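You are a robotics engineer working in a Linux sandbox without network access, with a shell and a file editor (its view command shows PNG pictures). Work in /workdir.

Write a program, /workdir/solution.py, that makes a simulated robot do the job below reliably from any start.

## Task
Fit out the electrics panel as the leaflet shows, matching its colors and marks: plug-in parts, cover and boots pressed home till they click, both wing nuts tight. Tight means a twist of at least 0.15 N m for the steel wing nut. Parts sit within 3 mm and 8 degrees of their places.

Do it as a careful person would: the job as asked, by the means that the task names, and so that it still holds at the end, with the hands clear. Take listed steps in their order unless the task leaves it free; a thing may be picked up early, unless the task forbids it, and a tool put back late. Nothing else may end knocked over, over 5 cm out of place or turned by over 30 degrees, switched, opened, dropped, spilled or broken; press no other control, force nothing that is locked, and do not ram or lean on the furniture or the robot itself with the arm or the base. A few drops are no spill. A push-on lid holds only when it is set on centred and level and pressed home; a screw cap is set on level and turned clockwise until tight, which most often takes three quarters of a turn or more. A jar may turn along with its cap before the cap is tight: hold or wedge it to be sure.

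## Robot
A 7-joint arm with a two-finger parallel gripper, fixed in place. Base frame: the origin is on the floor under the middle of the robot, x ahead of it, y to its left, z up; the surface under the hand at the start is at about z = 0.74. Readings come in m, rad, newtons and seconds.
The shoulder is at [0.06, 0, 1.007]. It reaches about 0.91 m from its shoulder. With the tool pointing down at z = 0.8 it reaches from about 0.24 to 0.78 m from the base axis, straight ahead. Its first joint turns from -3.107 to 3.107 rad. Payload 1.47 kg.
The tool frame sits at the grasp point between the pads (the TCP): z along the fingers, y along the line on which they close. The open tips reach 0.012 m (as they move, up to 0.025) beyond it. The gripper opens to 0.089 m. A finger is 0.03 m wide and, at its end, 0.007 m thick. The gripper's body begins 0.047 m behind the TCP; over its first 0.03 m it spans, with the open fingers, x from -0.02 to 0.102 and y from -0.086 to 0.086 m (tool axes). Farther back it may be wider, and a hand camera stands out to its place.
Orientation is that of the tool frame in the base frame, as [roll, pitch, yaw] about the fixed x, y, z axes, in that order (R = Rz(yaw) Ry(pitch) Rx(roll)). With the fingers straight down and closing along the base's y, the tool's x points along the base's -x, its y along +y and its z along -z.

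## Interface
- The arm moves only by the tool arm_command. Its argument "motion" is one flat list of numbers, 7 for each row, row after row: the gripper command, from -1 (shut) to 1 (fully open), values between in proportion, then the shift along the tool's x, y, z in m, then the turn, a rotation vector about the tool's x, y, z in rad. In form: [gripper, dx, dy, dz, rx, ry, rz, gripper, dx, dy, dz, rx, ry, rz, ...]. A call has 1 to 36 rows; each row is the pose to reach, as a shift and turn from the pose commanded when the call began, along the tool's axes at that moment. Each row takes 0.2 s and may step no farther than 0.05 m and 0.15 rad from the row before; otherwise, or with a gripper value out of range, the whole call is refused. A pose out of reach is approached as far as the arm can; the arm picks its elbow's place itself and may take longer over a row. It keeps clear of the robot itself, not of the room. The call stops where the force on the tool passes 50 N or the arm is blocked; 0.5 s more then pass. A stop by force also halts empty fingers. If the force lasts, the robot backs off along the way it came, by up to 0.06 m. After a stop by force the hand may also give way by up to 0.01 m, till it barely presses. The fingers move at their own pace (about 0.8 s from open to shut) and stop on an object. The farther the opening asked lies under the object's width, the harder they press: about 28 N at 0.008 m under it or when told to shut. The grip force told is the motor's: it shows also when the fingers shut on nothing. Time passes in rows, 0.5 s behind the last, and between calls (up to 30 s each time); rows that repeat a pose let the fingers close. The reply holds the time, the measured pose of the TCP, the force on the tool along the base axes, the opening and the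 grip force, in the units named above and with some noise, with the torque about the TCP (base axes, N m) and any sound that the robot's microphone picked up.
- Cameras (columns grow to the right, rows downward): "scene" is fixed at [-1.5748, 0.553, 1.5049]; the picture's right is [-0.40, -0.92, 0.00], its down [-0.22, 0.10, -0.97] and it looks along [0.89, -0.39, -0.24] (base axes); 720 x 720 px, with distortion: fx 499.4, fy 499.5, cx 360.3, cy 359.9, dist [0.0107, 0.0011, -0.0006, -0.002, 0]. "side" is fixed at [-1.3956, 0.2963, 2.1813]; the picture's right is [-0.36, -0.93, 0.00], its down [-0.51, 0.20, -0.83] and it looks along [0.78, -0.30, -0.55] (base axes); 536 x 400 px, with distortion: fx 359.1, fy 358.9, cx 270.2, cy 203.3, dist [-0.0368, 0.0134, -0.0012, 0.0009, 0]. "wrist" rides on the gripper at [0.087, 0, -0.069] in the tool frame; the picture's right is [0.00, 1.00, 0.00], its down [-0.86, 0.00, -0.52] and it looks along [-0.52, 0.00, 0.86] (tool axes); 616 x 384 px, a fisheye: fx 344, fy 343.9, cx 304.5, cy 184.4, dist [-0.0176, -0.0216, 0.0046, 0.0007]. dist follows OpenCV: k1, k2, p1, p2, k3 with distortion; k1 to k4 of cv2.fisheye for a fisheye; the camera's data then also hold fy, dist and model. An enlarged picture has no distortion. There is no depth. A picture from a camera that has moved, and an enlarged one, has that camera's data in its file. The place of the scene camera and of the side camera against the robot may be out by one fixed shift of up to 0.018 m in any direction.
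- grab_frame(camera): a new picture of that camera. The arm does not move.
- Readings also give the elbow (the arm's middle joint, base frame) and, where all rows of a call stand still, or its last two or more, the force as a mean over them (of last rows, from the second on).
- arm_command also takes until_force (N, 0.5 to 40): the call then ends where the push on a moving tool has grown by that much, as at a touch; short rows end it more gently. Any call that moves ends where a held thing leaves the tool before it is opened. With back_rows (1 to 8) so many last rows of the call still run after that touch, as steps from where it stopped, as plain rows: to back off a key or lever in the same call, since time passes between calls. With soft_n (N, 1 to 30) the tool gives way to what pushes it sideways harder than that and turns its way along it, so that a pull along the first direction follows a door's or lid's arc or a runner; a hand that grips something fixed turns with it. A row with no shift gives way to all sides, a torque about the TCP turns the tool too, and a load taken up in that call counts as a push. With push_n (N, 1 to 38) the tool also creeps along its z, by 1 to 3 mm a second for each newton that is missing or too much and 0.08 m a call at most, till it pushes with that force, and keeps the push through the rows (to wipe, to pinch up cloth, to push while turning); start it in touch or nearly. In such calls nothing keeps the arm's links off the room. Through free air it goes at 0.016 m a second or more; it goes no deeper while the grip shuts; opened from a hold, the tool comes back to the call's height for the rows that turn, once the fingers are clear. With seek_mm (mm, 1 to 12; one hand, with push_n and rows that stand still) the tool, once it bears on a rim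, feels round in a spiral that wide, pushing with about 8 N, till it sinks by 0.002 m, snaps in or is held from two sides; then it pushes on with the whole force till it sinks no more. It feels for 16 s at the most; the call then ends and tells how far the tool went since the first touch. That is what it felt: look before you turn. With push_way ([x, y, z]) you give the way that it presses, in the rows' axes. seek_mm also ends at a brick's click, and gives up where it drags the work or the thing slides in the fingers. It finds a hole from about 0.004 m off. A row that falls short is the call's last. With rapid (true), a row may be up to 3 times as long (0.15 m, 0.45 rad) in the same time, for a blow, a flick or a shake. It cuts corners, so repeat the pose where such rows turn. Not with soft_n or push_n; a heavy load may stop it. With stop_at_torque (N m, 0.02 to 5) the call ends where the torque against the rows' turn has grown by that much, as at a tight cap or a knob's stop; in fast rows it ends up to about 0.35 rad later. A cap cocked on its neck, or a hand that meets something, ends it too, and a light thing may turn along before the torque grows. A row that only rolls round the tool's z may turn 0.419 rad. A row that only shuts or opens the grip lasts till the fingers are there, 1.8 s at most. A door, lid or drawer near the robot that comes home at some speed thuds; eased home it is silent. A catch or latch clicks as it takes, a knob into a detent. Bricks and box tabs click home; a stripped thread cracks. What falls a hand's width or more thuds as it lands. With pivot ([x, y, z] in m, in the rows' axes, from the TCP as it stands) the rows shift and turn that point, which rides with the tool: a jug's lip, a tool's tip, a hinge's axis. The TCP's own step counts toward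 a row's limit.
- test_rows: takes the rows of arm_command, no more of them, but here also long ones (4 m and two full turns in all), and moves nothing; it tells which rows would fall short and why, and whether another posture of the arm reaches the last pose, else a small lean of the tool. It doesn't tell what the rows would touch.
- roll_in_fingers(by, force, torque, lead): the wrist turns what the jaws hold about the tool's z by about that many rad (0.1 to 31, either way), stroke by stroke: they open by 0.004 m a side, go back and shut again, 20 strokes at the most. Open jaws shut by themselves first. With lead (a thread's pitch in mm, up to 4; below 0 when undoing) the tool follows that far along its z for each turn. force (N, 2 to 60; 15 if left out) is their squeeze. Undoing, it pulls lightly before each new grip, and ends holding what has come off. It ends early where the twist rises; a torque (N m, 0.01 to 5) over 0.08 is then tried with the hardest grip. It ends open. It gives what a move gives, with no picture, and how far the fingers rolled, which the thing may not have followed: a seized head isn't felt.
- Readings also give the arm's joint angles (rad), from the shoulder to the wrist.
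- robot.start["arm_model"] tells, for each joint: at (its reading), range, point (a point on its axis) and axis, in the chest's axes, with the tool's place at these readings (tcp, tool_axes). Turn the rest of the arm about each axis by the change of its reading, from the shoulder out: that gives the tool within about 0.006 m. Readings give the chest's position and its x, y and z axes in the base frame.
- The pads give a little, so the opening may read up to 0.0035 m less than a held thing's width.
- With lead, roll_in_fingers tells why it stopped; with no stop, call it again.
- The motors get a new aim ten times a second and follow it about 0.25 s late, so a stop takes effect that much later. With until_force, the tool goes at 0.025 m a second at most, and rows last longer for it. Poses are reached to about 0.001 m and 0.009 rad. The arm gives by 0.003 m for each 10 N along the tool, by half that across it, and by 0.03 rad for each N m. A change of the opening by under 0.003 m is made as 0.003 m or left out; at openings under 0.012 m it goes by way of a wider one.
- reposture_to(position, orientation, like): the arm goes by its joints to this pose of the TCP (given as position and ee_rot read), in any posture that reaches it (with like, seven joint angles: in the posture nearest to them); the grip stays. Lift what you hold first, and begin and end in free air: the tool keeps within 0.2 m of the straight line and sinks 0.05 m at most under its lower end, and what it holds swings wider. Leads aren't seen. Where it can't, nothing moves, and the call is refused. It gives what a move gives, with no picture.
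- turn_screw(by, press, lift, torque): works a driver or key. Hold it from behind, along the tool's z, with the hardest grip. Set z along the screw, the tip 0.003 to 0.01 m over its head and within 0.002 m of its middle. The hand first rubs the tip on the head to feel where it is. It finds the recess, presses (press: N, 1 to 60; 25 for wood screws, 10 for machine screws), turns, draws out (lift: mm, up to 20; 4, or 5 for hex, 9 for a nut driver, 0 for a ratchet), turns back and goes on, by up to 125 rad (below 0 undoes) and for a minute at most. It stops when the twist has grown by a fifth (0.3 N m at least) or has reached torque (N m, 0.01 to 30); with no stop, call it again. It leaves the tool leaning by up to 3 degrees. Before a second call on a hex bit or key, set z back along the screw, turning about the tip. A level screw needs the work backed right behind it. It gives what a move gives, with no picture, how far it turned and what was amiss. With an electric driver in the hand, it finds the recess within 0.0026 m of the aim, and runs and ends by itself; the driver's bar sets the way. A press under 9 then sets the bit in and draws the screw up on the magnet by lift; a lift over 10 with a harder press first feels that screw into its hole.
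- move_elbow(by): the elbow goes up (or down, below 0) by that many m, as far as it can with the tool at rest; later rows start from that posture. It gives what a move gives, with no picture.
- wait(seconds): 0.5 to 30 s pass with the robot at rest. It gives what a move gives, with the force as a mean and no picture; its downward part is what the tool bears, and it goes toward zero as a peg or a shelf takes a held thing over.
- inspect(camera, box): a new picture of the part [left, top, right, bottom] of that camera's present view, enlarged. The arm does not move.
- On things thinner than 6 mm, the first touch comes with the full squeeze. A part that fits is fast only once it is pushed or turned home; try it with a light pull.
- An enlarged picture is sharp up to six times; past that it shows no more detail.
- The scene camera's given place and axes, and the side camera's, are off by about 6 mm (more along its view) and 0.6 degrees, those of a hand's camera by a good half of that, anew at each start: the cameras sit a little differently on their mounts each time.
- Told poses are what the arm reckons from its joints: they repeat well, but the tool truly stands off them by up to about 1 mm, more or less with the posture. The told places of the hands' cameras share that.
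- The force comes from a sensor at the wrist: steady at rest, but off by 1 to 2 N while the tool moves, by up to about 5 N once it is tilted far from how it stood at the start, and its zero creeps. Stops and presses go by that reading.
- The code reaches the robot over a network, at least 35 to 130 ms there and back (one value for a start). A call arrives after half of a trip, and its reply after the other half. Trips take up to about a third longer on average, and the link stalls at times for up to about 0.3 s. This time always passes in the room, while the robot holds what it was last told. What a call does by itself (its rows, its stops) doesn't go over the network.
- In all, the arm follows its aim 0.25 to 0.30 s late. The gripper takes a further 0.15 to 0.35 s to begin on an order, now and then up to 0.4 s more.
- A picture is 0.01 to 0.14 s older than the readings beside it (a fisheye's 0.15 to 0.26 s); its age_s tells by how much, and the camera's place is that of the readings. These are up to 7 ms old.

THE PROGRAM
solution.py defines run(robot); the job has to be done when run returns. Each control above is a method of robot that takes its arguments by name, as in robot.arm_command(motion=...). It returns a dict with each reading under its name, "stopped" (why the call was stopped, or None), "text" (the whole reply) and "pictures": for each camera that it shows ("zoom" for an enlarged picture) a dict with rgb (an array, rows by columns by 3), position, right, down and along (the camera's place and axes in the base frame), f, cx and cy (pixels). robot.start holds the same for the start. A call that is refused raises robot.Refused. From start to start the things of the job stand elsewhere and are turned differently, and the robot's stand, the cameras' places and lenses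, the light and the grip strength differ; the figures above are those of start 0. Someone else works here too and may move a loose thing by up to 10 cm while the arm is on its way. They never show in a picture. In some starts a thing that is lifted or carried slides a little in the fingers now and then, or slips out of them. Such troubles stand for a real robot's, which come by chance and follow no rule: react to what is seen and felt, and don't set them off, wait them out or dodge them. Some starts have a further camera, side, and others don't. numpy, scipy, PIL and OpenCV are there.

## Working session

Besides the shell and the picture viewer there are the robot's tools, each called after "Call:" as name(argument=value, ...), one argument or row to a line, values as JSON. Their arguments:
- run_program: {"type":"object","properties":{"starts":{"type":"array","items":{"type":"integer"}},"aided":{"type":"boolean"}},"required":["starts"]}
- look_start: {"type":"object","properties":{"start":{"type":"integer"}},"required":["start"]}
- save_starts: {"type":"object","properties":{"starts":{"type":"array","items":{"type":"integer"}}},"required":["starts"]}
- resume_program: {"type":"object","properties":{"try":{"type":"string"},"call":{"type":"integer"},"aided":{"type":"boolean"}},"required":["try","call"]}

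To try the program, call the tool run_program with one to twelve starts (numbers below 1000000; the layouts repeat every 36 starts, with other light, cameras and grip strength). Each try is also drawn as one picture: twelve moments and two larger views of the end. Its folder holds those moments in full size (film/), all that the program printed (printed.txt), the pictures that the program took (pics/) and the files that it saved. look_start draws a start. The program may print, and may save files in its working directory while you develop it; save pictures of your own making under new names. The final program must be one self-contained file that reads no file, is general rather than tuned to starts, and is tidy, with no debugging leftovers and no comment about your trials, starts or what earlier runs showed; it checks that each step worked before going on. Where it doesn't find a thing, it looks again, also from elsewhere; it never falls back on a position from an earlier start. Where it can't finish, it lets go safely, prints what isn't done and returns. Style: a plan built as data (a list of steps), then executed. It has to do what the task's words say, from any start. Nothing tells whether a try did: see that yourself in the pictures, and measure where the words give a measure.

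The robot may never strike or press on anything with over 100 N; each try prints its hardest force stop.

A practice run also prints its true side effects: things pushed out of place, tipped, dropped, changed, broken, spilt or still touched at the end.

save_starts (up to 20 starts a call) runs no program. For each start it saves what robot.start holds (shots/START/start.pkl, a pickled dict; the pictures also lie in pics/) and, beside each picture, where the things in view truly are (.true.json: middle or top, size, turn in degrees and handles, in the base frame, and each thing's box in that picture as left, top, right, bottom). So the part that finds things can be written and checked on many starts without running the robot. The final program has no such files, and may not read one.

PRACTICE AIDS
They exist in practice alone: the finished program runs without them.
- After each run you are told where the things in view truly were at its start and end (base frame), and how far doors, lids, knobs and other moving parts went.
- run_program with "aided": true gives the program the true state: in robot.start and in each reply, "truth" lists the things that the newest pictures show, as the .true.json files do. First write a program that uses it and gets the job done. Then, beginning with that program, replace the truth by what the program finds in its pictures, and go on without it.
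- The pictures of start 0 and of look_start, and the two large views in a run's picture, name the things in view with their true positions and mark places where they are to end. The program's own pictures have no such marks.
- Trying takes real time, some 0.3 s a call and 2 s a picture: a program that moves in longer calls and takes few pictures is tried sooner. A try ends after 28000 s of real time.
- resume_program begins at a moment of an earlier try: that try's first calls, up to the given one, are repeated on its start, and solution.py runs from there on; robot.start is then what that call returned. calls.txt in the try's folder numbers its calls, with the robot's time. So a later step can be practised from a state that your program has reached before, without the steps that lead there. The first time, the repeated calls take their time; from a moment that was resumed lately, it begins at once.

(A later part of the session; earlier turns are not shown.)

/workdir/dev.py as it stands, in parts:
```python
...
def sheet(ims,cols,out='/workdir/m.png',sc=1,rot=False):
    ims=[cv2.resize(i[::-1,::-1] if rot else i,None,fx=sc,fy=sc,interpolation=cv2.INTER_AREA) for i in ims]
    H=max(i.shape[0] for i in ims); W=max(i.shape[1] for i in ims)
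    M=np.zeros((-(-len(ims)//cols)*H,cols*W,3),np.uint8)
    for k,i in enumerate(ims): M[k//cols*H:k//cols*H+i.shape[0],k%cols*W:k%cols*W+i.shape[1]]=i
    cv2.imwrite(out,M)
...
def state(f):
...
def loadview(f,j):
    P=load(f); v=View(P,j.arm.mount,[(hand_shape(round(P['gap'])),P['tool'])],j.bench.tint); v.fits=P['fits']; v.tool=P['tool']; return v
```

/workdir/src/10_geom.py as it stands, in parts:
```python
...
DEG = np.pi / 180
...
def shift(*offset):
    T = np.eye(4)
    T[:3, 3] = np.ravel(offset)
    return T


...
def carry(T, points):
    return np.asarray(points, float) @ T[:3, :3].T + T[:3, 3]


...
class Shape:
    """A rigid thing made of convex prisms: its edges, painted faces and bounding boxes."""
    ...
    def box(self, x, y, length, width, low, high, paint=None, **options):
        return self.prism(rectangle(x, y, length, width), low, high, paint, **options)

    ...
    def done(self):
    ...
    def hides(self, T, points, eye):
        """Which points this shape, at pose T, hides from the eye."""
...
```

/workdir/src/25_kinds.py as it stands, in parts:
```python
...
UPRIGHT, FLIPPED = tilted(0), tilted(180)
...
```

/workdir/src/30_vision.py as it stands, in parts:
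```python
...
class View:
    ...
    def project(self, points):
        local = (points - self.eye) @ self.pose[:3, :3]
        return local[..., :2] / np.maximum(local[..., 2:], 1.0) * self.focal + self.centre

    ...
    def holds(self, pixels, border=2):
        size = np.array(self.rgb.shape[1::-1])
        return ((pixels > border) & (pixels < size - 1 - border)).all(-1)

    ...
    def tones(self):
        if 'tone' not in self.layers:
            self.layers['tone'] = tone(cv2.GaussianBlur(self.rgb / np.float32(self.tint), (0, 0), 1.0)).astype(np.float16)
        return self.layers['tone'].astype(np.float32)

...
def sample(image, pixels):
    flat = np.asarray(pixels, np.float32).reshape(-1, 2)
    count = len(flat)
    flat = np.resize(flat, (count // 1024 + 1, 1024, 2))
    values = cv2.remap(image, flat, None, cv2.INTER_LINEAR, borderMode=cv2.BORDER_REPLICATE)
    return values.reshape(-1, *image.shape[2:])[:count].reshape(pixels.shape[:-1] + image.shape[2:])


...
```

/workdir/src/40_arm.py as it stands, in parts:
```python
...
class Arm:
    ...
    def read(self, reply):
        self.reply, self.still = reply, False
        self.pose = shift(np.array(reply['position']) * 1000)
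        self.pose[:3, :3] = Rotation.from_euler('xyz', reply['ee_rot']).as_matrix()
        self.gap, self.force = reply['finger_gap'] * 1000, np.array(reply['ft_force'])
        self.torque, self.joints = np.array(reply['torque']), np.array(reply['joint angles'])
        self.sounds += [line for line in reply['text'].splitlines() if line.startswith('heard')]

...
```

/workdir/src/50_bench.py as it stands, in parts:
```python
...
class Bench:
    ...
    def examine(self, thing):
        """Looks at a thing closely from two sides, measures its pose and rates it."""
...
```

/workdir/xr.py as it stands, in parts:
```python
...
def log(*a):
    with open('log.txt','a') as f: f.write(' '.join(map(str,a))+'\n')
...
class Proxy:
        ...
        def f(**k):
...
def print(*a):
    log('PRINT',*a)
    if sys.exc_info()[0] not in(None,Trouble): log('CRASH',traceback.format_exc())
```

View /workdir/m.png

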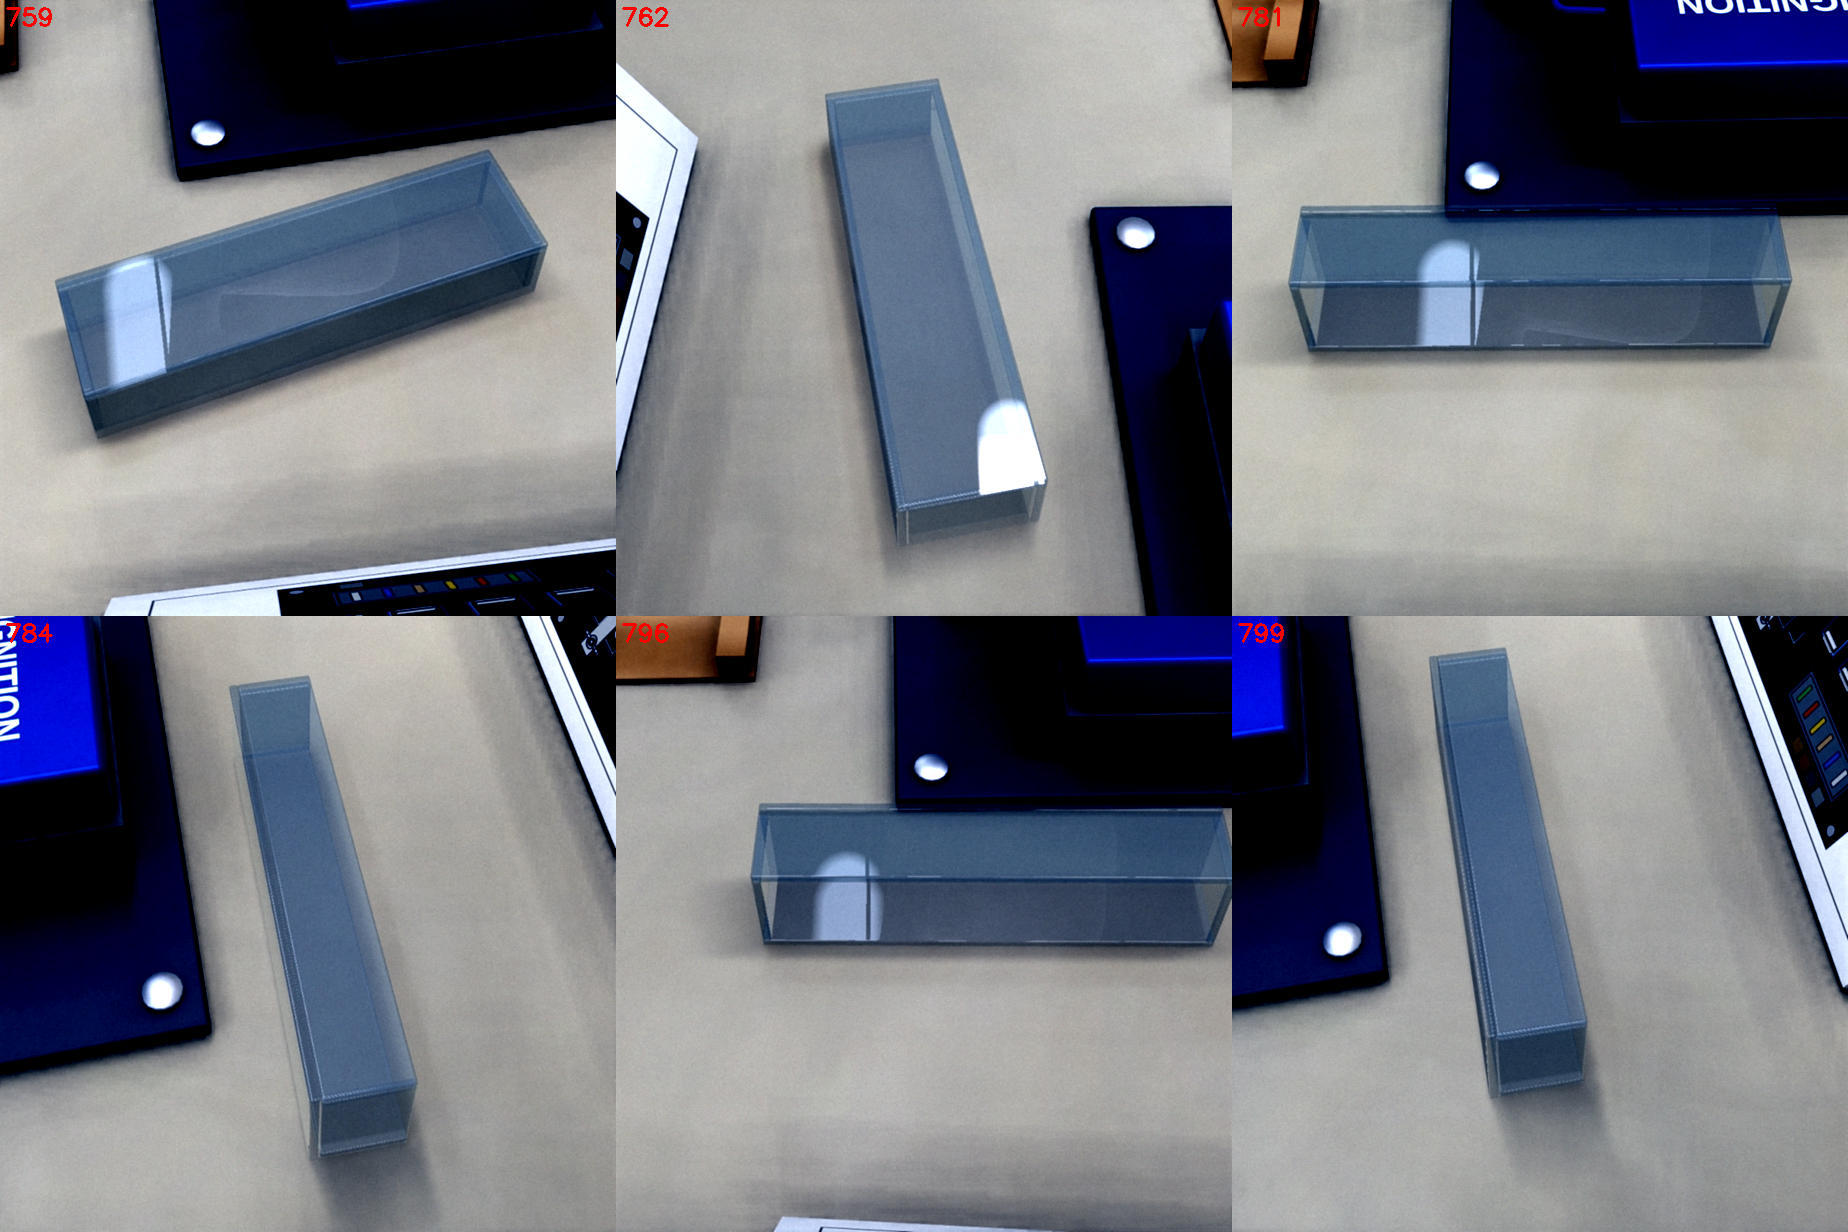

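```bash
cd /workdir; cat > t67.py <<'E'
exec(open('dev.py').read())
import re,os
MOUTH=Shape(9.0).box(0,0,31,120,0,0.3,seen=False).done()
INNER=np.array(list(itertools.product(np.linspace(-15,15,9),np.linspace(-59,59,25),np.linspace(1.5,22,7))))
def cue(T,views):
    F=T@shift(23.4*Z)@FLIPPED[0]; out=[]
    a=[];b=[]
    for v in views:
        p=carry(T,INNER); far=2*p-v.eye; px=v.project(p); ok=v.holds(px)
        t=sample(v.tones(),px); blue=t[:,1]-t[:,0]
        m1,m2=(MOUTH.hides(S,far,v.eye) for S in (T,F))
        a+=list(blue[ok&m2&~m1]); b+=list(blue[ok&m1&~m2])
    return (np.median(a)-np.median(b))*100 if a and b else np.nan,len(a),len(b)
for d in sorted(glob.glob('runs/05[012]_start*')):
    L=open(d+'/log.txt').read().split('\n'); last=0; j=None
    for l in L:
        m=re.match(r'   #(\d+) ',l)
        if m: last=int(m[1])
        if l.startswith('examine(cover)'):
            j=j or state(sorted(glob.glob(d+'/state*.pkl'),key=lambda f:int(f.split('state')[1][:-4]))[0])
            nums=re.findall(r'-?\d+\.?\d*',l.split('->')[1])
            merit=float(nums[0]); T=shift(np.array(nums[1:4],float)); T[:3,:3]=Rotation.from_euler('xyz',np.array(nums[4:7],float)*DEG).as_matrix()
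            vs=[int(os.path.basename(f)[1:5]) for f in sorted(glob.glob(d+'/v*.pkl'))]; vs=[n for n in vs if n<=last+2][-2:]
            V=[loadview(d+'/v%04d.pkl'%n,j) for n in vs]
            if merit>0.4: print(d[-12:],vs,merit,T[:3,3],T[:3,2].round(1),'%.2f %d %d'%cue(j.bench.panel.pose@T,V))
E
python3 t67.py
```

```text
050_start113 [892, 895] 0.73 [  58.3 -258.1   -0.6] [ 0. -0.  1.] 2.91 600 362
050_start119 [1007, 1010] 0.77 [ 172.1 -129.6   -0.3] [-0. -0.  1.] 4.15 596 295
050_start119 [1020, 1023] 0.71 [ 123.2 -125.    -0.3] [-0. -0.  1.] 2.08 554 211
050_start119 [1033, 1036] 0.53 [118.6 -59.   -0.2] [-0. -0.  1.] 1.21 541 195
050_start119 [1046, 1049] 0.69 [125.2 -62.4  -0.2] [-0. -0.  1.] 2.86 535 190
050_start121 [886, 889] 0.79 [141.5 -41.2  -0.1] [-0. -0.  1.] 5.17 633 255
050_start121 [939, 942] 0.66 [ -38.9 -360.2   -0.4] [-0. -0.  1.] 5.43 835 611
050_start125 [888, 891] 0.69 [ 175.5 -322.6    0.2] [0. 0. 1.] 3.42 596 295
050_start125 [901, 904] 0.59 [ 157.8 -318.3    0.2] [0. 0. 1.] 0.43 516 202
050_start125 [926, 929] 0.59 [-140.6  280.1   -0.2] [0. 0. 1.] 1.38 758 574
050_start132 [1160, 1163] 0.79 [  97.8 -376.7   -1.1] [ 0. -0.  1.] 3.52 696 427
050_start134 [1078, 1081] 0.71 [  95.4 -232.    -0.6] [ 0. -0.  1.] 2.39 577 394
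050_start136 [959, 962] 0.67 [  35.2 -412.1   -0.3] [ 0. -0.  1.] 5.03 619 295
050_start136 [972, 975] 0.7 [  18.5 -407.3   -0.3] [ 0. -0.  1.] 4.47 586 195
050_start138 [977, 980] 0.69 [ 221.2 -314.9   -0.6] [ 0. -0.  1.] 5.16 779 417
050_start138 [1033, 1036] 0.67 [ 79.6 401.2   0.5] [ 0. -0.  1.] 4.43 577 377
051_start145 [859, 862] 0.63 [ 187.  -293.4   -1.2] [ 0. -0.  1.] 0.36 567 308
051_start145 [911, 914] 0.62 [   0.8 -419.5   -1.8] [ 0. -0.  1.] 0.65 565 330
051_start145 [963, 966] 0.56 [   1.8 -419.8   -1.8] [ 0. -0.  1.] 0.04 567 309
051_start146 [858, 861] 0.76 [ 143.5 -182.4   -0.3] [-0. -0.  1.] 1.15 579 363
051_start146 [912, 915] 0.61 [-139.5  421.3    0.9] [-0. -0.  1.] 4.70 786 646
051_start148 [890, 893] 0.72 [ 183.7 -243.5   -0.5] [ 0. -0.  1.] 3.54 665 312
051_start150 [850, 853] 0.72 [ 163.2 -360.1   -0.2] [0. 0. 1.] 5.63 663 361
051_start151 [797, 800] 0.83 [ 193.5 -462.5    0.2] [0. 0. 1.] 3.61 929 592
051_start151 [810, 813] 0.75 [ 126.9 -404.5    0.3] [0. 0. 1.] 3.37 698 311
051_start155 [1114, 1117] 0.77 [ 173.2 -128.9   -0.3] [0. 0. 1.] 2.36 596 295
051_start155 [1127, 1130] 0.65 [ 132.3 -111.1   -0.2] [0. 0. 1.] 1.23 629 216
051_start155 [1140, 1143] 0.73 [ 122.3 -112.    -0.2] [0. 0. 1.] 0.07 600 188
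051_start155 [1152, 1155] 0.65 [ 118.5 -130.3   -0.2] [0. 0. 1.] 0.34 540 195
051_start172 [1020, 1023] 0.74 [  34.3 -412.7   -1. ] [ 0. -0.  1.] 4.68 636 290
051_start172 [1033, 1036] 0.81 [   5.2 -396.6   -0.9] [ 0. -0.  1.] 3.48 608 202
052_start153 [759, 762] 0.77 [ 149.2 -122.9   -0.1] [ 0. -0.  1.] 1.15 704 559
052_start153 [775, 778] 0.54 [ 118.2 -125.2   12.2] [ 1. -0.  0.] -3.12 750 839
052_start153 [781, 784] 0.64 [ 118.7 -125.2   16.8] [ 1. -0.  0.] -2.96 863 750
052_start153 [796, 799] 0.59 [ 146.  -127.4   16.8] [-1.  0. -0.] 3.04 656 813
052_start153 [811, 814] 0.63 [ 144.4 -124.5   16.8] [1. 0. 0.] -0.12 626 738
052_start153 [825, 828] 0.76 [ 137.4 -143.5   16.8] [1. 0. 0.] -2.73 856 725
052_start153 [839, 842] 0.69 [ 124.7 -146.4   16.8] [1.  0.1 0. ] -2.70 856 730
052_start153 [853, 856] 0.73 [ 125.4 -126.7   16.8] [1.  0.1 0. ] -2.91 836 727
052_start153 [867, 870] 0.61 [ 144.8 -124.4   13. ] [1. 0. 0.] -2.80 709 564
052_start153 [873, 876] 0.77 [ 144.6 -124.6   16.8] [1. 0. 0.] -2.64 781 656
052_start153 [887, 890] 0.61 [ 133.7 -120.9   13. ] [ 1.  -0.1  0. ] -2.90 763 609
052_start158 [884, 887] 0.63 [ 158.2 -226.1   -0.2] [-0. -0.  1.] 2.68 626 428
052_start159 [1018, 1021] 0.57 [ -66.2 -349.2   -0.5] [ 0. -0.  1.] 4.75 744 568
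052_start160 [907, 910] 0.55 [ 106.9 -412.7   -0.1] [-0. -0.  1.] 2.43 628 384
052_start162 [890, 893] 0.72 [ 175.  -361.4   -0.4] [ 0. -0.  1.] 5.06 885 572
052_start163 [1029, 1032] 0.52 [   0.5 -439.4   -0.5] [-0. -0.  1.] 3.97 577 256
052_start164 [858, 861] 0.83 [ 158.  -268.8   -1. ] [ 0. -0.  1.] 4.72 746 384
```

```bash
cd /workdir; python3 - <<'E'
s=open('t67.py').read()
a=s.index('def cue'); b=s.index("for d in sorted")
s=s[:a]+'''def hollow(T,views):
    total=0
    for v in views:
        p=carry(T,INNER); single=MOUTH.hides(T,2*p-v.eye,v.eye)
        blue=sample(v.tones(),v.project(p))@(-1,1,0)
        total+=np.corrcoef(blue,~single)[0,1]
    return total/len(views)
def cue(T,views):
    F=T@shift(23.4*Z)@FLIPPED[0]
    return hollow(T,views)-hollow(F,views),100*hollow(T,views),100*hollow(F,views)
'''+s[b:]
open('t68.py','w').write(s)
E
python3 t68.py | awk '{print $1,$(NF-2),$(NF-1),$NF}' | paste - - - -
```

```text
050_start113 0.73 30 -42			
numpy/lib/_function_base_impl.py:3065: RuntimeWarning: invalid value encountered in divide
  c /= stddev[:, None]
numpy/lib/_function_base_impl.py:3066: RuntimeWarning: invalid value encountered in divide
  c /= stddev[None, :]
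Traceback (most recent call last):
  File "/workdir/t68.py", line 26, in <module>
    if merit>0.4: print(d[-12:],vs,merit,T[:3,3],T[:3,2].round(1),'%.2f %d %d'%cue(j.bench.panel.pose@T,V))
                                                                  ~~~~~~~~~~~~^~~~~~~~~~~~~~~~~~~~~~~~~~~~
ValueError: cannot convert float NaN to integer
```

```bash
cd /workdir; python3 - <<'E'
s=open('t67.py').read()
a=s.index('def cue'); b=s.index("for d in sorted")
s=s[:a]+'''def cue(T,views):
    F=T@shift(23.4*Z)@FLIPPED[0]; p=carry(T,INNER)
    w=np.concatenate([MOUTH.hides(F,2*p-v.eye,v.eye)*1.0-MOUTH.hides(T,2*p-v.eye,v.eye) for v in views])
    blue=np.concatenate([sample(v.tones(),v.project(p))@(-1,1,0) for v in views])
    return 100*(np.median(blue[w>0])-np.median(blue[w<0])),100*np.corrcoef(w,blue)[0,1],0
'''+s[b:]
open('t68.py','w').write(s)
E
python3 t68.py | awk '{print $1,$(NF-2),$(NF-1)}' | paste - - - -
```

```text
050_start113 2.91 43	050_start119 4.15 64	050_start119 2.08 31	050_start119 1.21 16
050_start119 2.86 23	050_start121 5.17 42	050_start121 5.43 59	050_start125 3.42 61
050_start125 0.43 41	050_start125 1.38 44	050_start132 3.52 37	050_start134 2.39 35
050_start136 5.03 40	050_start136 4.47 31	050_start138 5.16 67	050_start138 4.43 37
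051_start145 0.36 30	051_start145 0.65 22	051_start145 0.04 21	051_start146 1.15 40
051_start146 4.70 60	051_start148 3.54 57	051_start150 5.63 49	051_start151 3.61 52
051_start151 3.37 34	051_start155 2.36 61	051_start155 1.23 42	051_start155 0.07 30
051_start155 0.34 24	051_start172 4.68 45	051_start172 3.48 37	052_start153 1.15 44
052_start153 -3.12 -46	052_start153 -2.96 -40	052_start153 3.04 53	052_start153 -0.12 -8
052_start153 -2.73 -38	052_start153 -2.70 -31	052_start153 -2.91 -41	052_start153 -2.80 -56
052_start153 -2.64 -37	052_start153 -2.90 -53	052_start158 2.68 35	052_start159 4.75 63
052_start160 2.43 31	052_start162 5.06 63	052_start163 3.97 40	052_start164 4.72 63
```

```bash
cd /workdir; for d in runs/049_* runs/05[012]_*; do echo -n "$(basename $d): "; sed -n '/after step 11/,/after step 12/p' $d/log.txt | awk '/^lower/{printf "%s ", $3} /^press/{printf "[%s] ", $2 $3 $4} /^PRINT/{printf "<%s> ", substr($0,21,30)} /heard: snap/{printf "SNAP "} /in-hand/{match($0,/change p\[[^]]*\]/); printf "{%s} ", substr($0,RSTART+8,RLENGTH-8)}' | tr -s ' ' | cut -c1-330; echo; done | grep -v '^$'
```

```text
049_start101: {[0. 0. 2.9]} 5.96 [->Falsecpu0.1] <the cover is not home> {[ 0. -0. 4.]} 7.55 7.35 0.85 SNAP [->Truecpu0.0] 
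049_start102: 
049_start72: {[-0. 0.2 2.1]} 0.83 SNAP [->Truecpu0.0] 
049_start77: 
049_start83: <the arm fell short (None)> {[-0. 0.1 -0. ]} 2.38 [TROUBLEthereis] <there is no way to press the c> [TROUBLEthereis] <there is no way to press the c> <there is no way to grip the co> 
049_start84: {[-0.3 -0.3 -0.3]} 2.20 SNAP [->Truecpu0.1] 
049_start93: {[ 0. -0.2 0. ]} 1.96 SNAP [->Truecpu0.1] 
049_start95: 
049_start97: {[-0.2 -0.5 -0.2]} 2.28 [TROUBLEthereis] <there is no way to press the c> <the cover is nowhere to be see> <the cover is nowhere to be see> <the cover is nowhere to be see> 
050_start113: {[ 0. -0.3 0. ]} 8.25 8.45 9.05 8.85 8.25 8.85 1.85 SNAP [->Truecpu0.0] 
050_start119: {[ 0.3 -0.1 0.3]} 8.63 7.83 8.63 8.73 1.93 SNAP [->Truecpu0.0] 
050_start121: {[ 0.2 -0. 0.2]} 8.89 8.39 8.19 8.69 8.69 7.79 8.09 7.89 7.99 <the cover does not go in> {[ 0.1 -0. 0. ]} 2.21 SNAP [->Truecpu0.0] 
050_start125: {[-0.1 0.1 -0.1]} -0.18 {[ 0.1 -0.2 0.1]} 8.95 7.45 7.35 8.75 2.15 SNAP [->Truecpu0.0] 
050_start129: 
050_start132: {[ 0.1 -0.2 0.1]} 7.81 2.11 SNAP [->Truecpu0.1] 
050_start134: {[0. 0.1 0. ]} 2.32 SNAP [->Truecpu0.0] 
050_start136: {[-0.1 0.6 -0.1]} 2.23 SNAP [->Truecpu0.0] 
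050_start138: {[0. 0.1 0. ]} 8.63 8.83 8.23 8.43 8.63 8.33 8.73 7.63 8.53 <the cover does not go in> {[0.2 0.2 0.2]} 2.05 SNAP [->Truecpu0.0] 
051_start145: {[0.3 0.3 0.3]} 8.85 8.25 8.25 8.55 8.35 7.75 8.15 8.65 7.95 <the cover does not go in> {[ 0.3 -0.1 0.3]} 7.71 9.51 7.11 9.41 8.41 8.61 7.91 8.31 8.51 <the cover does not go in> {[0.5 0. 0.5]} 2.02 SNAP [->Truecpu0.1] 
051_start146: {[0.1 0.4 0.1]} 8.51 7.71 8.71 8.51 8.01 7.01 8.61 8.31 7.41 <the cover does not go in> {[0.1 0.2 0.1]} 2.10 SNAP [->Truecpu0.1] 
051_start147: 
051_start148: {[-0.1 0.2 -0.1]} 2.38 SNAP [->Truecpu0.1] 
051_start150: {[0.3 0.3 0.2]} 1.74 SNAP [->Truecpu0.0] 
051_start151: {[-0.1 -0. -0.1]} 8.53 2.63 SNAP [->Truecpu0.1] 
051_start155: {[0.4 0.1 0.4]} 2.30 SNAP [->Truecpu0.1] 
051_start165: 
051_start172: {[-0.1 0.4 -0.1]} 2.07 SNAP [->Truecpu0.1] 
052_start152: <there is no way to grip the co> <there is no way to grip the co> <there is no way to grip the co> <there is no way to grip the co> 
052_start153: <the arm fell short (stopped in> <there is no way to grip the co> <the cover does not come into t> <there is no way to grip the co> 
052_start154: 
052_start158: {[ 0.2 -0.2 0.2]} 1.87 SNAP [->Truecpu0.1] 
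052_start159: {[0.2 0. 0.2]} 1.81 SNAP [->Truecpu0.1] 
052_start160: {[ 0.3 -0.1 0.3]} 8.05 SNAP [->Truecpu0.1] 
052_start162: {[0. 0. 0.]} 9.24 [TROUBLEthecover] <the cover does not stand in it> {[ 0.1 -0. 0.1]} 2.81 SNAP [->Truecpu0.1] 
052_start163: {[-0.2 -0.5 -0.2]} 2.15 SNAP [->Truecpu0.1] 
052_start164: {[-0.1 -0.2 -0.1]} 2.36 SNAP [->Truecpu0.1] 
```

```bash
cd /workdir; for s in 051_start146 050_start121 052_start162; do echo $s; sed -n '/after step 11/,/after step 12/p' runs/$s/log.txt | grep -E 'until_force.: 8|^lower|^next|^examine|^take|^bring|^press' | sed -E 's/ +/ /g; s/\{.until_force.: 8\}//' | cut -c1-135 | awk '/^lower/{print p, "h="$3; next} /^ #/{p=$0; next} {print}'; done
```

```text
051_start146
examine(cover) -> 0.76 p[ 143.5 -182.4 -0.3] r[ 0.1 -0.1 5.8] TRUE[-0.4 -0.5 -0.6] tilt0 cpu0.4
next_move(cover) -> move 0.3 w34 -> L0 p[-62. -59.5 18. ] r[ 0. 0. 180.] cpu0.2
take(cover) -> None pick L0 cpu0.2
bring() -> p[-61.9 -59.2 17. ] r[ -0. -0. -179.9] in-hand change p[0.1 0.4 0.1] r[ 0.1 -0. -0. ] cpu0.7
 #877 t1178 arm10  p[-61.2 -61.3 54.2] F[ 0.7 -0.4 1.2] M[0.07 0.08 0. ] g33.9 stopped in row 10: FORCE  h=8.51
 #880 t1182 arm10  p[-61.6 -59.7 53.4] F[ 0.5 -0.4 0.4] M[0.04 0.06 0.01] g33.9 stopped in row 10: FORCE  h=7.71
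 #883 t1186 arm10  p[-61.3 -63.2 54.4] F[ 0.7 -0.4 1. ] M[0.1 0.14 0. ] g33.9 stopped in row 10: FORCE  h=8.71
 #886 t1190 arm10  p[-63. -61.8 54.2] F[ 0.5 -0.4 0.5] M[0.04 0.06 0.01] g33.9 stopped in row 10: FORCE  h=8.51
 #889 t1194 arm10  p[-60.6 -62.1 53.7] F[ 0.2 -0.3 1.2] M[0.01 0.01 0.02] g33.9 stopped in row 10: FORCE  h=8.01
 #892 t1199 arm10  p[-61.9 -59.3 52.7] F[ 0.5 -0.3 0.2] M[0.01 0.04 0.02] g33.9 stopped in row 10: FORCE  h=7.01
 #895 t1203 arm10  p[-61.8 -63.6 54.3] F[ 0.4 -0.4 1.6] M[ 0.19 0.13 -0.03] g33.9 stopped in row 10: FORCE  h=8.61
 #898 t1207 arm10  p[-60.3 -60.1 54. ] F[ 0.4 -0.5 1.2] M[ 0.03 0.05 -0.01] g33.9 stopped in row 10: FORCE  h=8.31
 #901 t1211 arm10  p[-62.5 -64.5 53.1] F[ 0.6 -0.3 0.6] M[0.03 0.09 0. ] g33.9 stopped in row 10: FORCE  h=7.41
examine(cover) -> 0.61 p[-139.5 421.3 0.9] r[ 0.1 -0.1 5.7] TRUE[ 0.3 -0.1 -0.6] tilt0 cpu0.3
next_move(cover) -> move 0.4 w34 -> L0 p[-62. -59.5 18. ] r[0. 0. 0.] cpu0.0
take(cover) -> None pick L0 cpu0.1
bring() -> p[-62. -59.3 17. ] r[0. 0. 0.1] in-hand change p[0.1 0.2 0.1] r[ 0. 0. -0.] cpu0.9
 #931 t1256 arm10  p[-62.2 -60.6 47.9] F[ 0.9 -0.3 2.8] M[0.07 0.16 0.01] g33.9  h=2.10
press(cover) -> True cpu0.1
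050_start121
examine(cover) -> 0.79 p[141.5 -41.2 -0.1] r[ 0.1 0. -1.5] cpu0.3
next_move(cover) -> move 0.3 w34 -> L0 p[-62. -59.5 18. ] r[0. 0. 0.] cpu0.2
take(cover) -> None pick L0 cpu0.2
bring() -> p[-62.4 -59.8 17. ] r[ 0. -0. -0.] in-hand change p[ 0.2 -0. 0.2] r[0. 0. 0.] cpu0.7
 #905 t1193 arm10  p[-61.2 -57.7 55.3] F[ 1.2 -0.4 -0.4] M[0.06 0.19 0.03] g33.9 stopped in row 10: FORCE  h=8.89
 #908 t1198 arm10  p[-61.7 -58.8 54.8] F[ 0.7 -0.3 0.8] M[0.11 0.22 0.04] g33.9 stopped in row 10: FORCE  h=8.39
 #911 t1202 arm10  p[-62. -56.1 54.6] F[ 0.3 -0.9 1.2] M[0. 0.04 0.02] g33.9 stopped in row 10: FORCE  h=8.19
 #914 t1206 arm10  p[-60.7 -57.1 55.1] F[ 0.9 -0.3 0.9] M[0.1 0.14 0.01] g33.9 stopped in row 10: FORCE  h=8.69
 #917 t1210 arm10  p[-63.6 -57.2 55.1] F[ 0.6 -0.6 -0.2] M[0.08 0.1 0.02] g33.9 stopped in row 10: FORCE  h=8.69
 #920 t1214 arm10  p[-62. -59.9 54.2] F[ 0.6 -0.1 0.6] M[0.1 0.2 0.02] g33.9 stopped in row 10: FORCE  h=7.79
 #923 t1219 arm10  p[-62.8 -55.7 54.5] F[ 1.2 -0.4 0.4] M[0.05 0.04 0.06] g33.9 stopped in row 10: FORCE  h=8.09
 #926 t1223 arm10  p[-63. -60.1 54.3] F[ 0.8 -0.5 0.9] M[0.15 0.19 0. ] g33.9 stopped in row 10: FORCE  h=7.89
 #929 t1227 arm10  p[-61.8 -55.3 54.4] F[ 0.4 -1.2 1.3] M[0. 0.09 0.01] g33.9 stopped in row 10: FORCE  h=7.99
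examine(cover) -> 0.66 p[ -38.9 -360.2 -0.4] r[ 0.1 0. -1.7] cpu0.2
next_move(cover) -> move 0.6 w34 -> L0 p[-62. -59.5 18. ] r[0. 0. 0.] cpu0.1
take(cover) -> None pick L0 cpu0.1
bring() -> p[-62.2 -59.6 17. ] r[ 0. 0. -0.] in-hand change p[ 0.1 -0. 0. ] r[-0. 0. 0.1] cpu0.5
 #958 t1266 arm10  p[-62.2 -58.6 47.9] F[ 0.9 -0.6 0.3] M[0.05 0.12 0.03] g33.9 stopped in row 10: FORCE  h=2.21
press(cover) -> True cpu0.0
052_start162
examine(cover) -> 0.72 p[ 175. -361.4 -0.4] r[ -0. -0.1 108. ] cpu0.4
next_move(cover) -> move 2.0 w34 -> L40u p[-62. -59.5 18. ] r[ 0. 0. 180.] cpu0.4
take(cover) -> None pick L40u cpu0.2
bring() -> p[-62. -59.5 17. ] r[ 0. 0. -179.9] in-hand change p[0. 0. 0.] r[0. 0. 0.] cpu0.7
 #910 t1332 arm10  p[-61.6 -68.2 55.7] F[ 0. -0.1 0. ] M[0.02 0.04 0.06] g34.0 stopped in row 9: FORCE  h=9.24
press TROUBLE the cover does not stand in its seat
examine(cover) -> 0.26 p[-56.4 -62.2 26.1] r[0.1 0. 0.4] cpu6.1
examine(cover) -> 0.16 p[-240.7 -201.4 -0.2] r[ 0.1 0. -0.1] cpu4.8
examine(cover) -> 0.30 p[-148.7 -301.9 -9.4] r[0.1 0. 0.2] cpu4.1
examine(cover) -> 0.31 p[-56.4 -61.8 26.1] r[0.1 0. 0. ] cpu6.6
examine(cover) -> 0.16 p[-242.1 -231.6 -3.4] r[0.1 0. 0. ] cpu5.0
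examine(cover) -> 0.19 p[-240.2 20.9 0. ] r[0.1 0. 0.1] cpu4.9
next_move(cover) -> move 1.4 w34 -> L0 p[-62. -59.5 18. ] r[ 0. 0. 180.] cpu0.3
take(cover) -> None pick L0 cpu0.2
bring() -> p[-62.5 -59.7 17. ] r[ 0. 0. 179.9] in-hand change p[ 0.1 -0. 0.1] r[-0. -0. -0.] cpu0.8
 #1007 t1559 arm10  p[-62.3 -61.7 57.4] F[-1.7 -0.7 3.6] M[-0.05 -0.04 0.06] g34.0  h=2.81
press(cover) -> True cpu0.1
```

```bash
cd /workdir; for s in 051_start146 050_start121; do ls runs/$s/v08[5-9]*.jpg runs/$s/v09[0-6]*.jpg | xargs -n1 basename | tr '\n' ' '; echo; done; sed -n '/after step 11/,/after step 12/p' runs/051_start146/log.txt | sed -E 's/ +/ /g' | cut -c1-150 | head -24
```

```text
v0858.jpg v0861.jpg v0865.jpg v0874.jpg v0875.jpg v0912.jpg v0915.jpg v0919.jpg v0928.jpg v0929.jpg v0949.jpg v0952.jpg v0956.jpg v0965.jpg v0966.jpg 
v0852.jpg v0855.jpg v0859.jpg v0868.jpg v0869.jpg v0886.jpg v0889.jpg v0893.jpg v0902.jpg v0903.jpg v0939.jpg v0942.jpg v0946.jpg v0955.jpg v0956.jpg 
=== snapshot 855 after step 11 white fuse t 1147 real 1022 cpu 95 MB 341
 #856 t1149 rep p[ 142.9 -184.2 212.6] F[ 0.6 -0.3 0.6] M[ 0.01 0.08 -0.01] g12.0 
 #859 t1153 rep p[ 149.7 -130.9 206. ] F[ 0.5 -0.5 0.4] M[0.06 0.08 0. ] g12.0 
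examine(cover) -> 0.76 p[ 143.5 -182.4 -0.3] r[ 0.1 -0.1 5.8] TRUE[-0.4 -0.5 -0.6] tilt0 cpu0.4
next_move(cover) -> move 0.3 w34 -> L0 p[-62. -59.5 18. ] r[ 0. 0. 180.] cpu0.2
 #862 t1156 arm2 p[ 149.6 -130.8 205.6] F[ 0.4 -0.4 0.5] M[0.04 0.05 0. ] g42.9 
 #863 t1160 rep p[ 143.5 -181.4 63. ] F[ 0.6 -0.3 0.7] M[0.01 0.08 0.01] g42.9 
 #866 t1162 arm1 p[ 142.8 -182.4 55.4] F[ 0.2 -0.4 0.6] M[0.04 0.01 0.02] g42.9 
 #867 t1164 arm6 {'until_force': 6} p[ 142.9 -182.1 28.2] F[ 0.4 -0.4 0.8] M[0.04 0.06 0.01] g42.9 
 #868 t1165 arm2 p[ 142.7 -180.9 28.3] F[ 0.4 -0.5 0.9] M[0.1 0.06 0. ] g33.9 
 #869 t1166 arm3 p[ 142.4 -181.5 63. ] F[ 0.7 -0.4 0.1] M[0.04 0.1 0. ] g33.9 
take(cover) -> None pick L0 cpu0.2
 #870 t1168 arm3 p[ 142.4 -181.7 127.3] F[ 0.4 -0.2 0.1] M[0.01 0.05 0. ] g33.9 
 #871 t1171 rep p[-62.4 -62. 129.1] F[ 0.4 -0.4 0.1] M[0.04 0.05 0. ] g33.9 
 #872 t1172 arm2 p[-62.3 -62.1 75.4] F[ 0.5 -0.6 0.4] M[0.07 0.08 0.01] g33.9 
bring() -> p[-61.9 -59.2 17. ] r[ -0. -0. -179.9] in-hand change p[0.1 0.4 0.1] r[ 0.1 -0. -0. ] cpu0.7
 #876 t1175 arm1 p[-62.7 -62.4 69.5] F[ 0.4 -0.4 0.4] M[0.03 0.04 0. ] g33.9 
 #877 t1178 arm10 {'until_force': 8} p[-61.2 -61.3 54.2] F[ 0.7 -0.4 1.2] M[0.07 0.08 0. ] g33.9 stopped in row 10: FORCE 
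lower() -> 8.51 cpu0.0
 #878 t1178 arm1 p[-62.7 -60.9 73.8] F[ 0.5 -0.5 0.3] M[0.05 0.06 0.01] g33.9 
 #879 t1179 arm1 p[-62.4 -61.2 70.2] F[ 0.4 -0.5 0.1] M[0.05 0.05 0. ] g33.9 
 #880 t1182 arm10 {'until_force': 8} p[-61.6 -59.7 53.4] F[ 0.5 -0.4 0.4] M[0.04 0.06 0.01] g33.9 stopped in row 10: FORCE 
lower() -> 7.71 cpu0.0
 #881 t1183 arm2 p[-62.2 -59.5 73.7] F[ 0.4 -0.3 0.2] M[0.03 0.03 0.01] g33.9 
```

```bash
cd /workdir; python3 - <<'E'
exec(open('dev.py').read())
fs=['051_start146/v0865','051_start146/v0874','051_start146/v0919','051_start146/v0928','050_start121/v0893','050_start121/v0902']
ims=[]
for f in fs:
    im=cv2.imread('runs/'+f+'.jpg'); cv2.putText(im,f[4:],(5,25),0,0.8,(0,0,255),2); ims.append(im)
sheet(ims,3)
E
```

```text
(no output)
```

View /workdir/m.png

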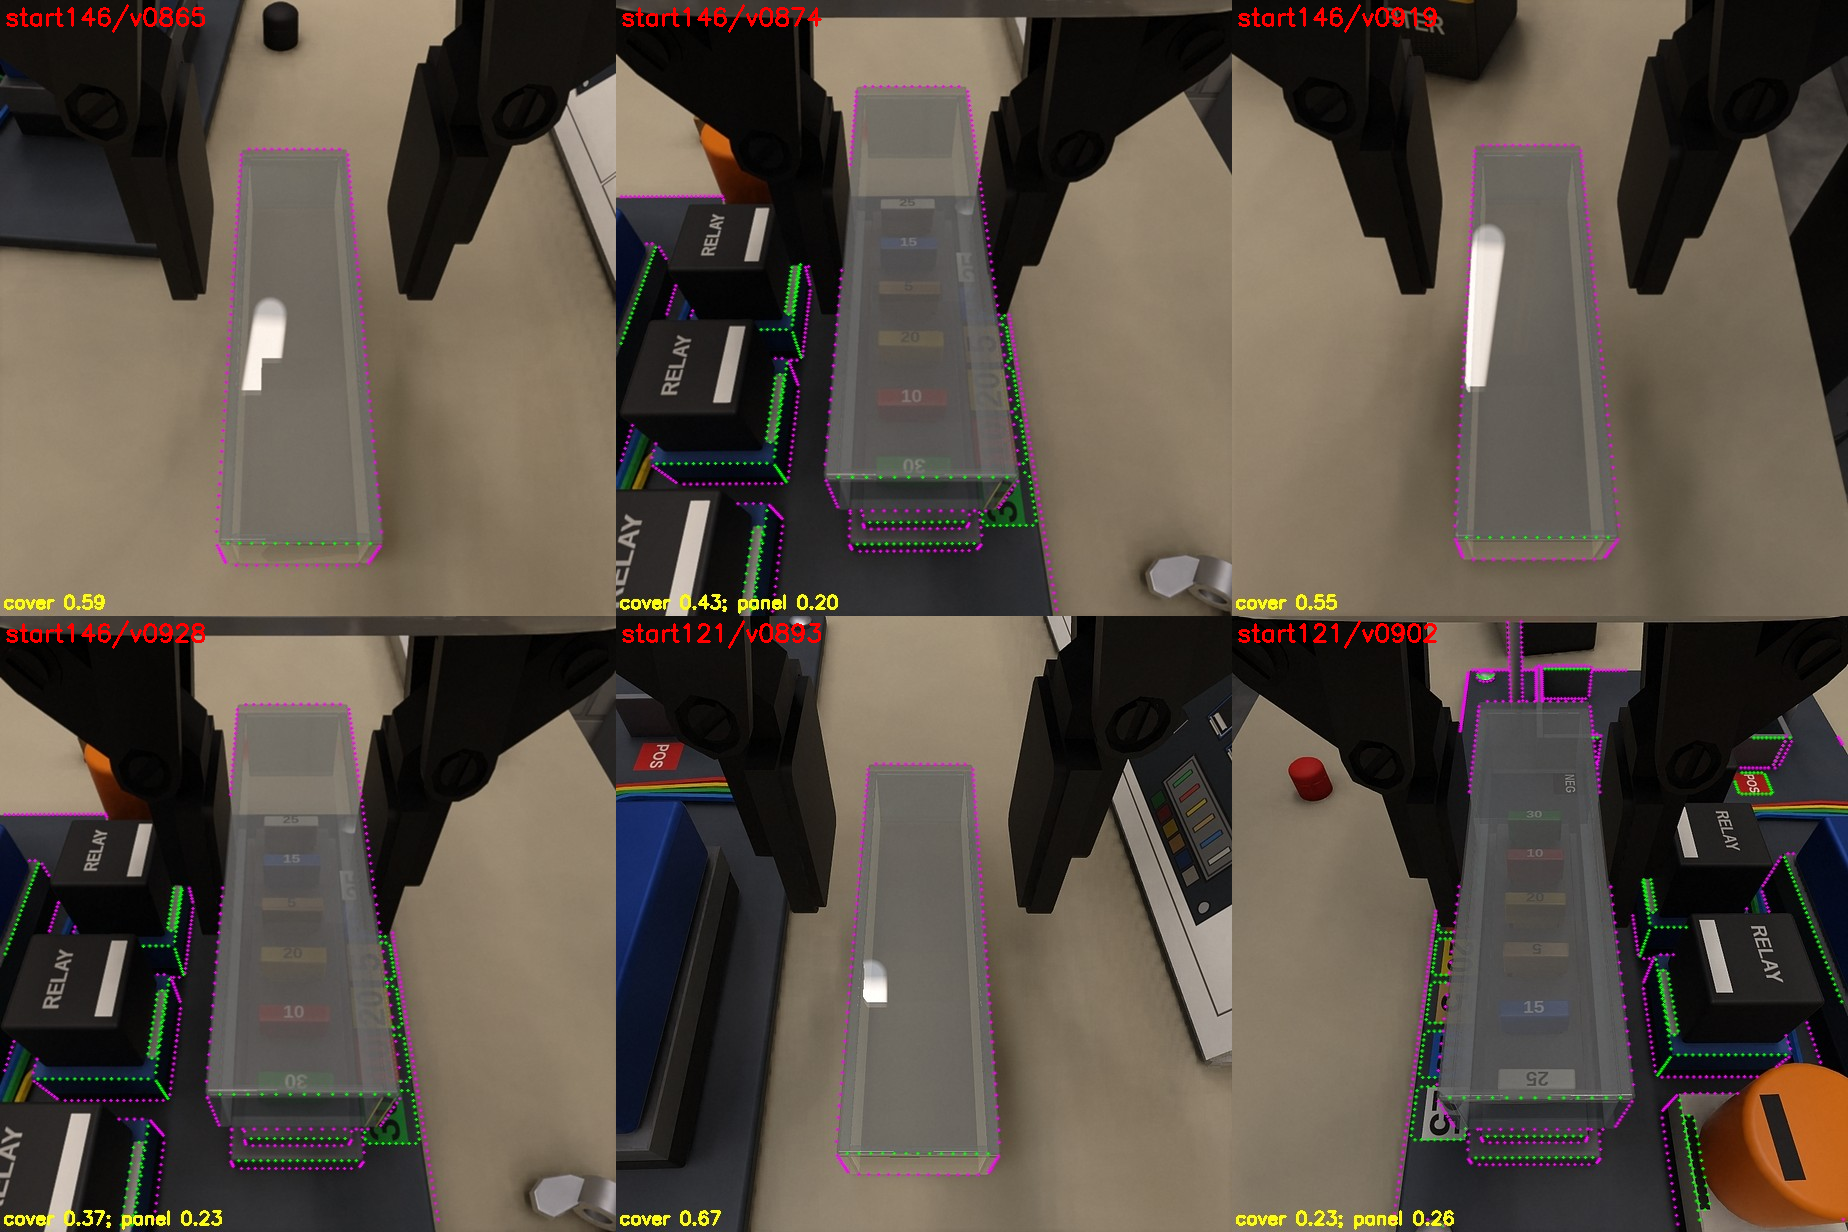

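```bash
cd /workdir; grep -H 'examine(.*boot' runs/049_*/log.txt runs/05[012]_*/log.txt | grep -v 'tilt0' | sed -E 's/ +/ /g; s/runs.//; s/.log.txt//' | grep -E 'tilt' | cut -c1-160; echo; for d in runs/049_* runs/05[012]_*; do sed -n '/after step 21/,$p' $d/log.txt | grep -E '^PRINT' | sed "s/^/$(basename $d) /" | cut -c1-140; done
```

```text
049_start84 PRINT trying again: the black boot is not where it was
052_start163 PRINT trying again: there is no free way
```

```bash
cd /workdir; grep -H -E 'held thing left|not in the fingers|thud' runs/049_*/log.txt runs/05[012]_*/log.txt | grep -E 'PRINT' | wc -l; for d in runs/049_* runs/05[012]_*; do awk -v n=$(basename $d) '/^take\(/{t=$0; sub(/\).*/,"",t); sub(/take\(/,"",t); k++} /^PRINT.*(held thing left|not in the fingers)/{s=s " | " t} END{print n, "takes", k, s}' $d/log.txt; done
```

```text
31
049_start101 takes 44 
049_start102 takes 16 
049_start72 takes 38  | relay | green fuse | wing nut | wing nut
049_start77 takes 26  | white fuse | white fuse | white fuse
049_start83 takes 34  | beige fuse | blue fuse
049_start84 takes 44  | yellow fuse
049_start93 takes 46  | beige fuse
049_start95 takes 3  | ignition unit
049_start97 takes 29  | 
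050_start113 takes 35 
050_start119 takes 36  | wing nut
050_start121 takes 37 
050_start125 takes 36  | 
050_start129 takes 16 
050_start132 takes 43  | beige fuse | wing nut | wing nut
050_start134 takes 37 
050_start136 takes 34  |  | wing nut | wing nut | wing nut | wing nut
050_start138 takes 40 
051_start145 takes 38 
051_start146 takes 37 
051_start147 takes 5  | relay
051_start148 takes 36 
051_start150 takes 36 
051_start151 takes 32 
051_start155 takes 38 
051_start165 takes 9 
051_start172 takes 33  | 
052_start152 takes 27 
052_start153 takes 23  | cover
052_start154 takes 28  | relay | beige fuse | white fuse
052_start158 takes 36 
052_start159 takes 38  | red fuse | wing nut
052_start160 takes 36 
052_start162 takes 36 
052_start163 takes 37 
052_start164 takes 36 
```

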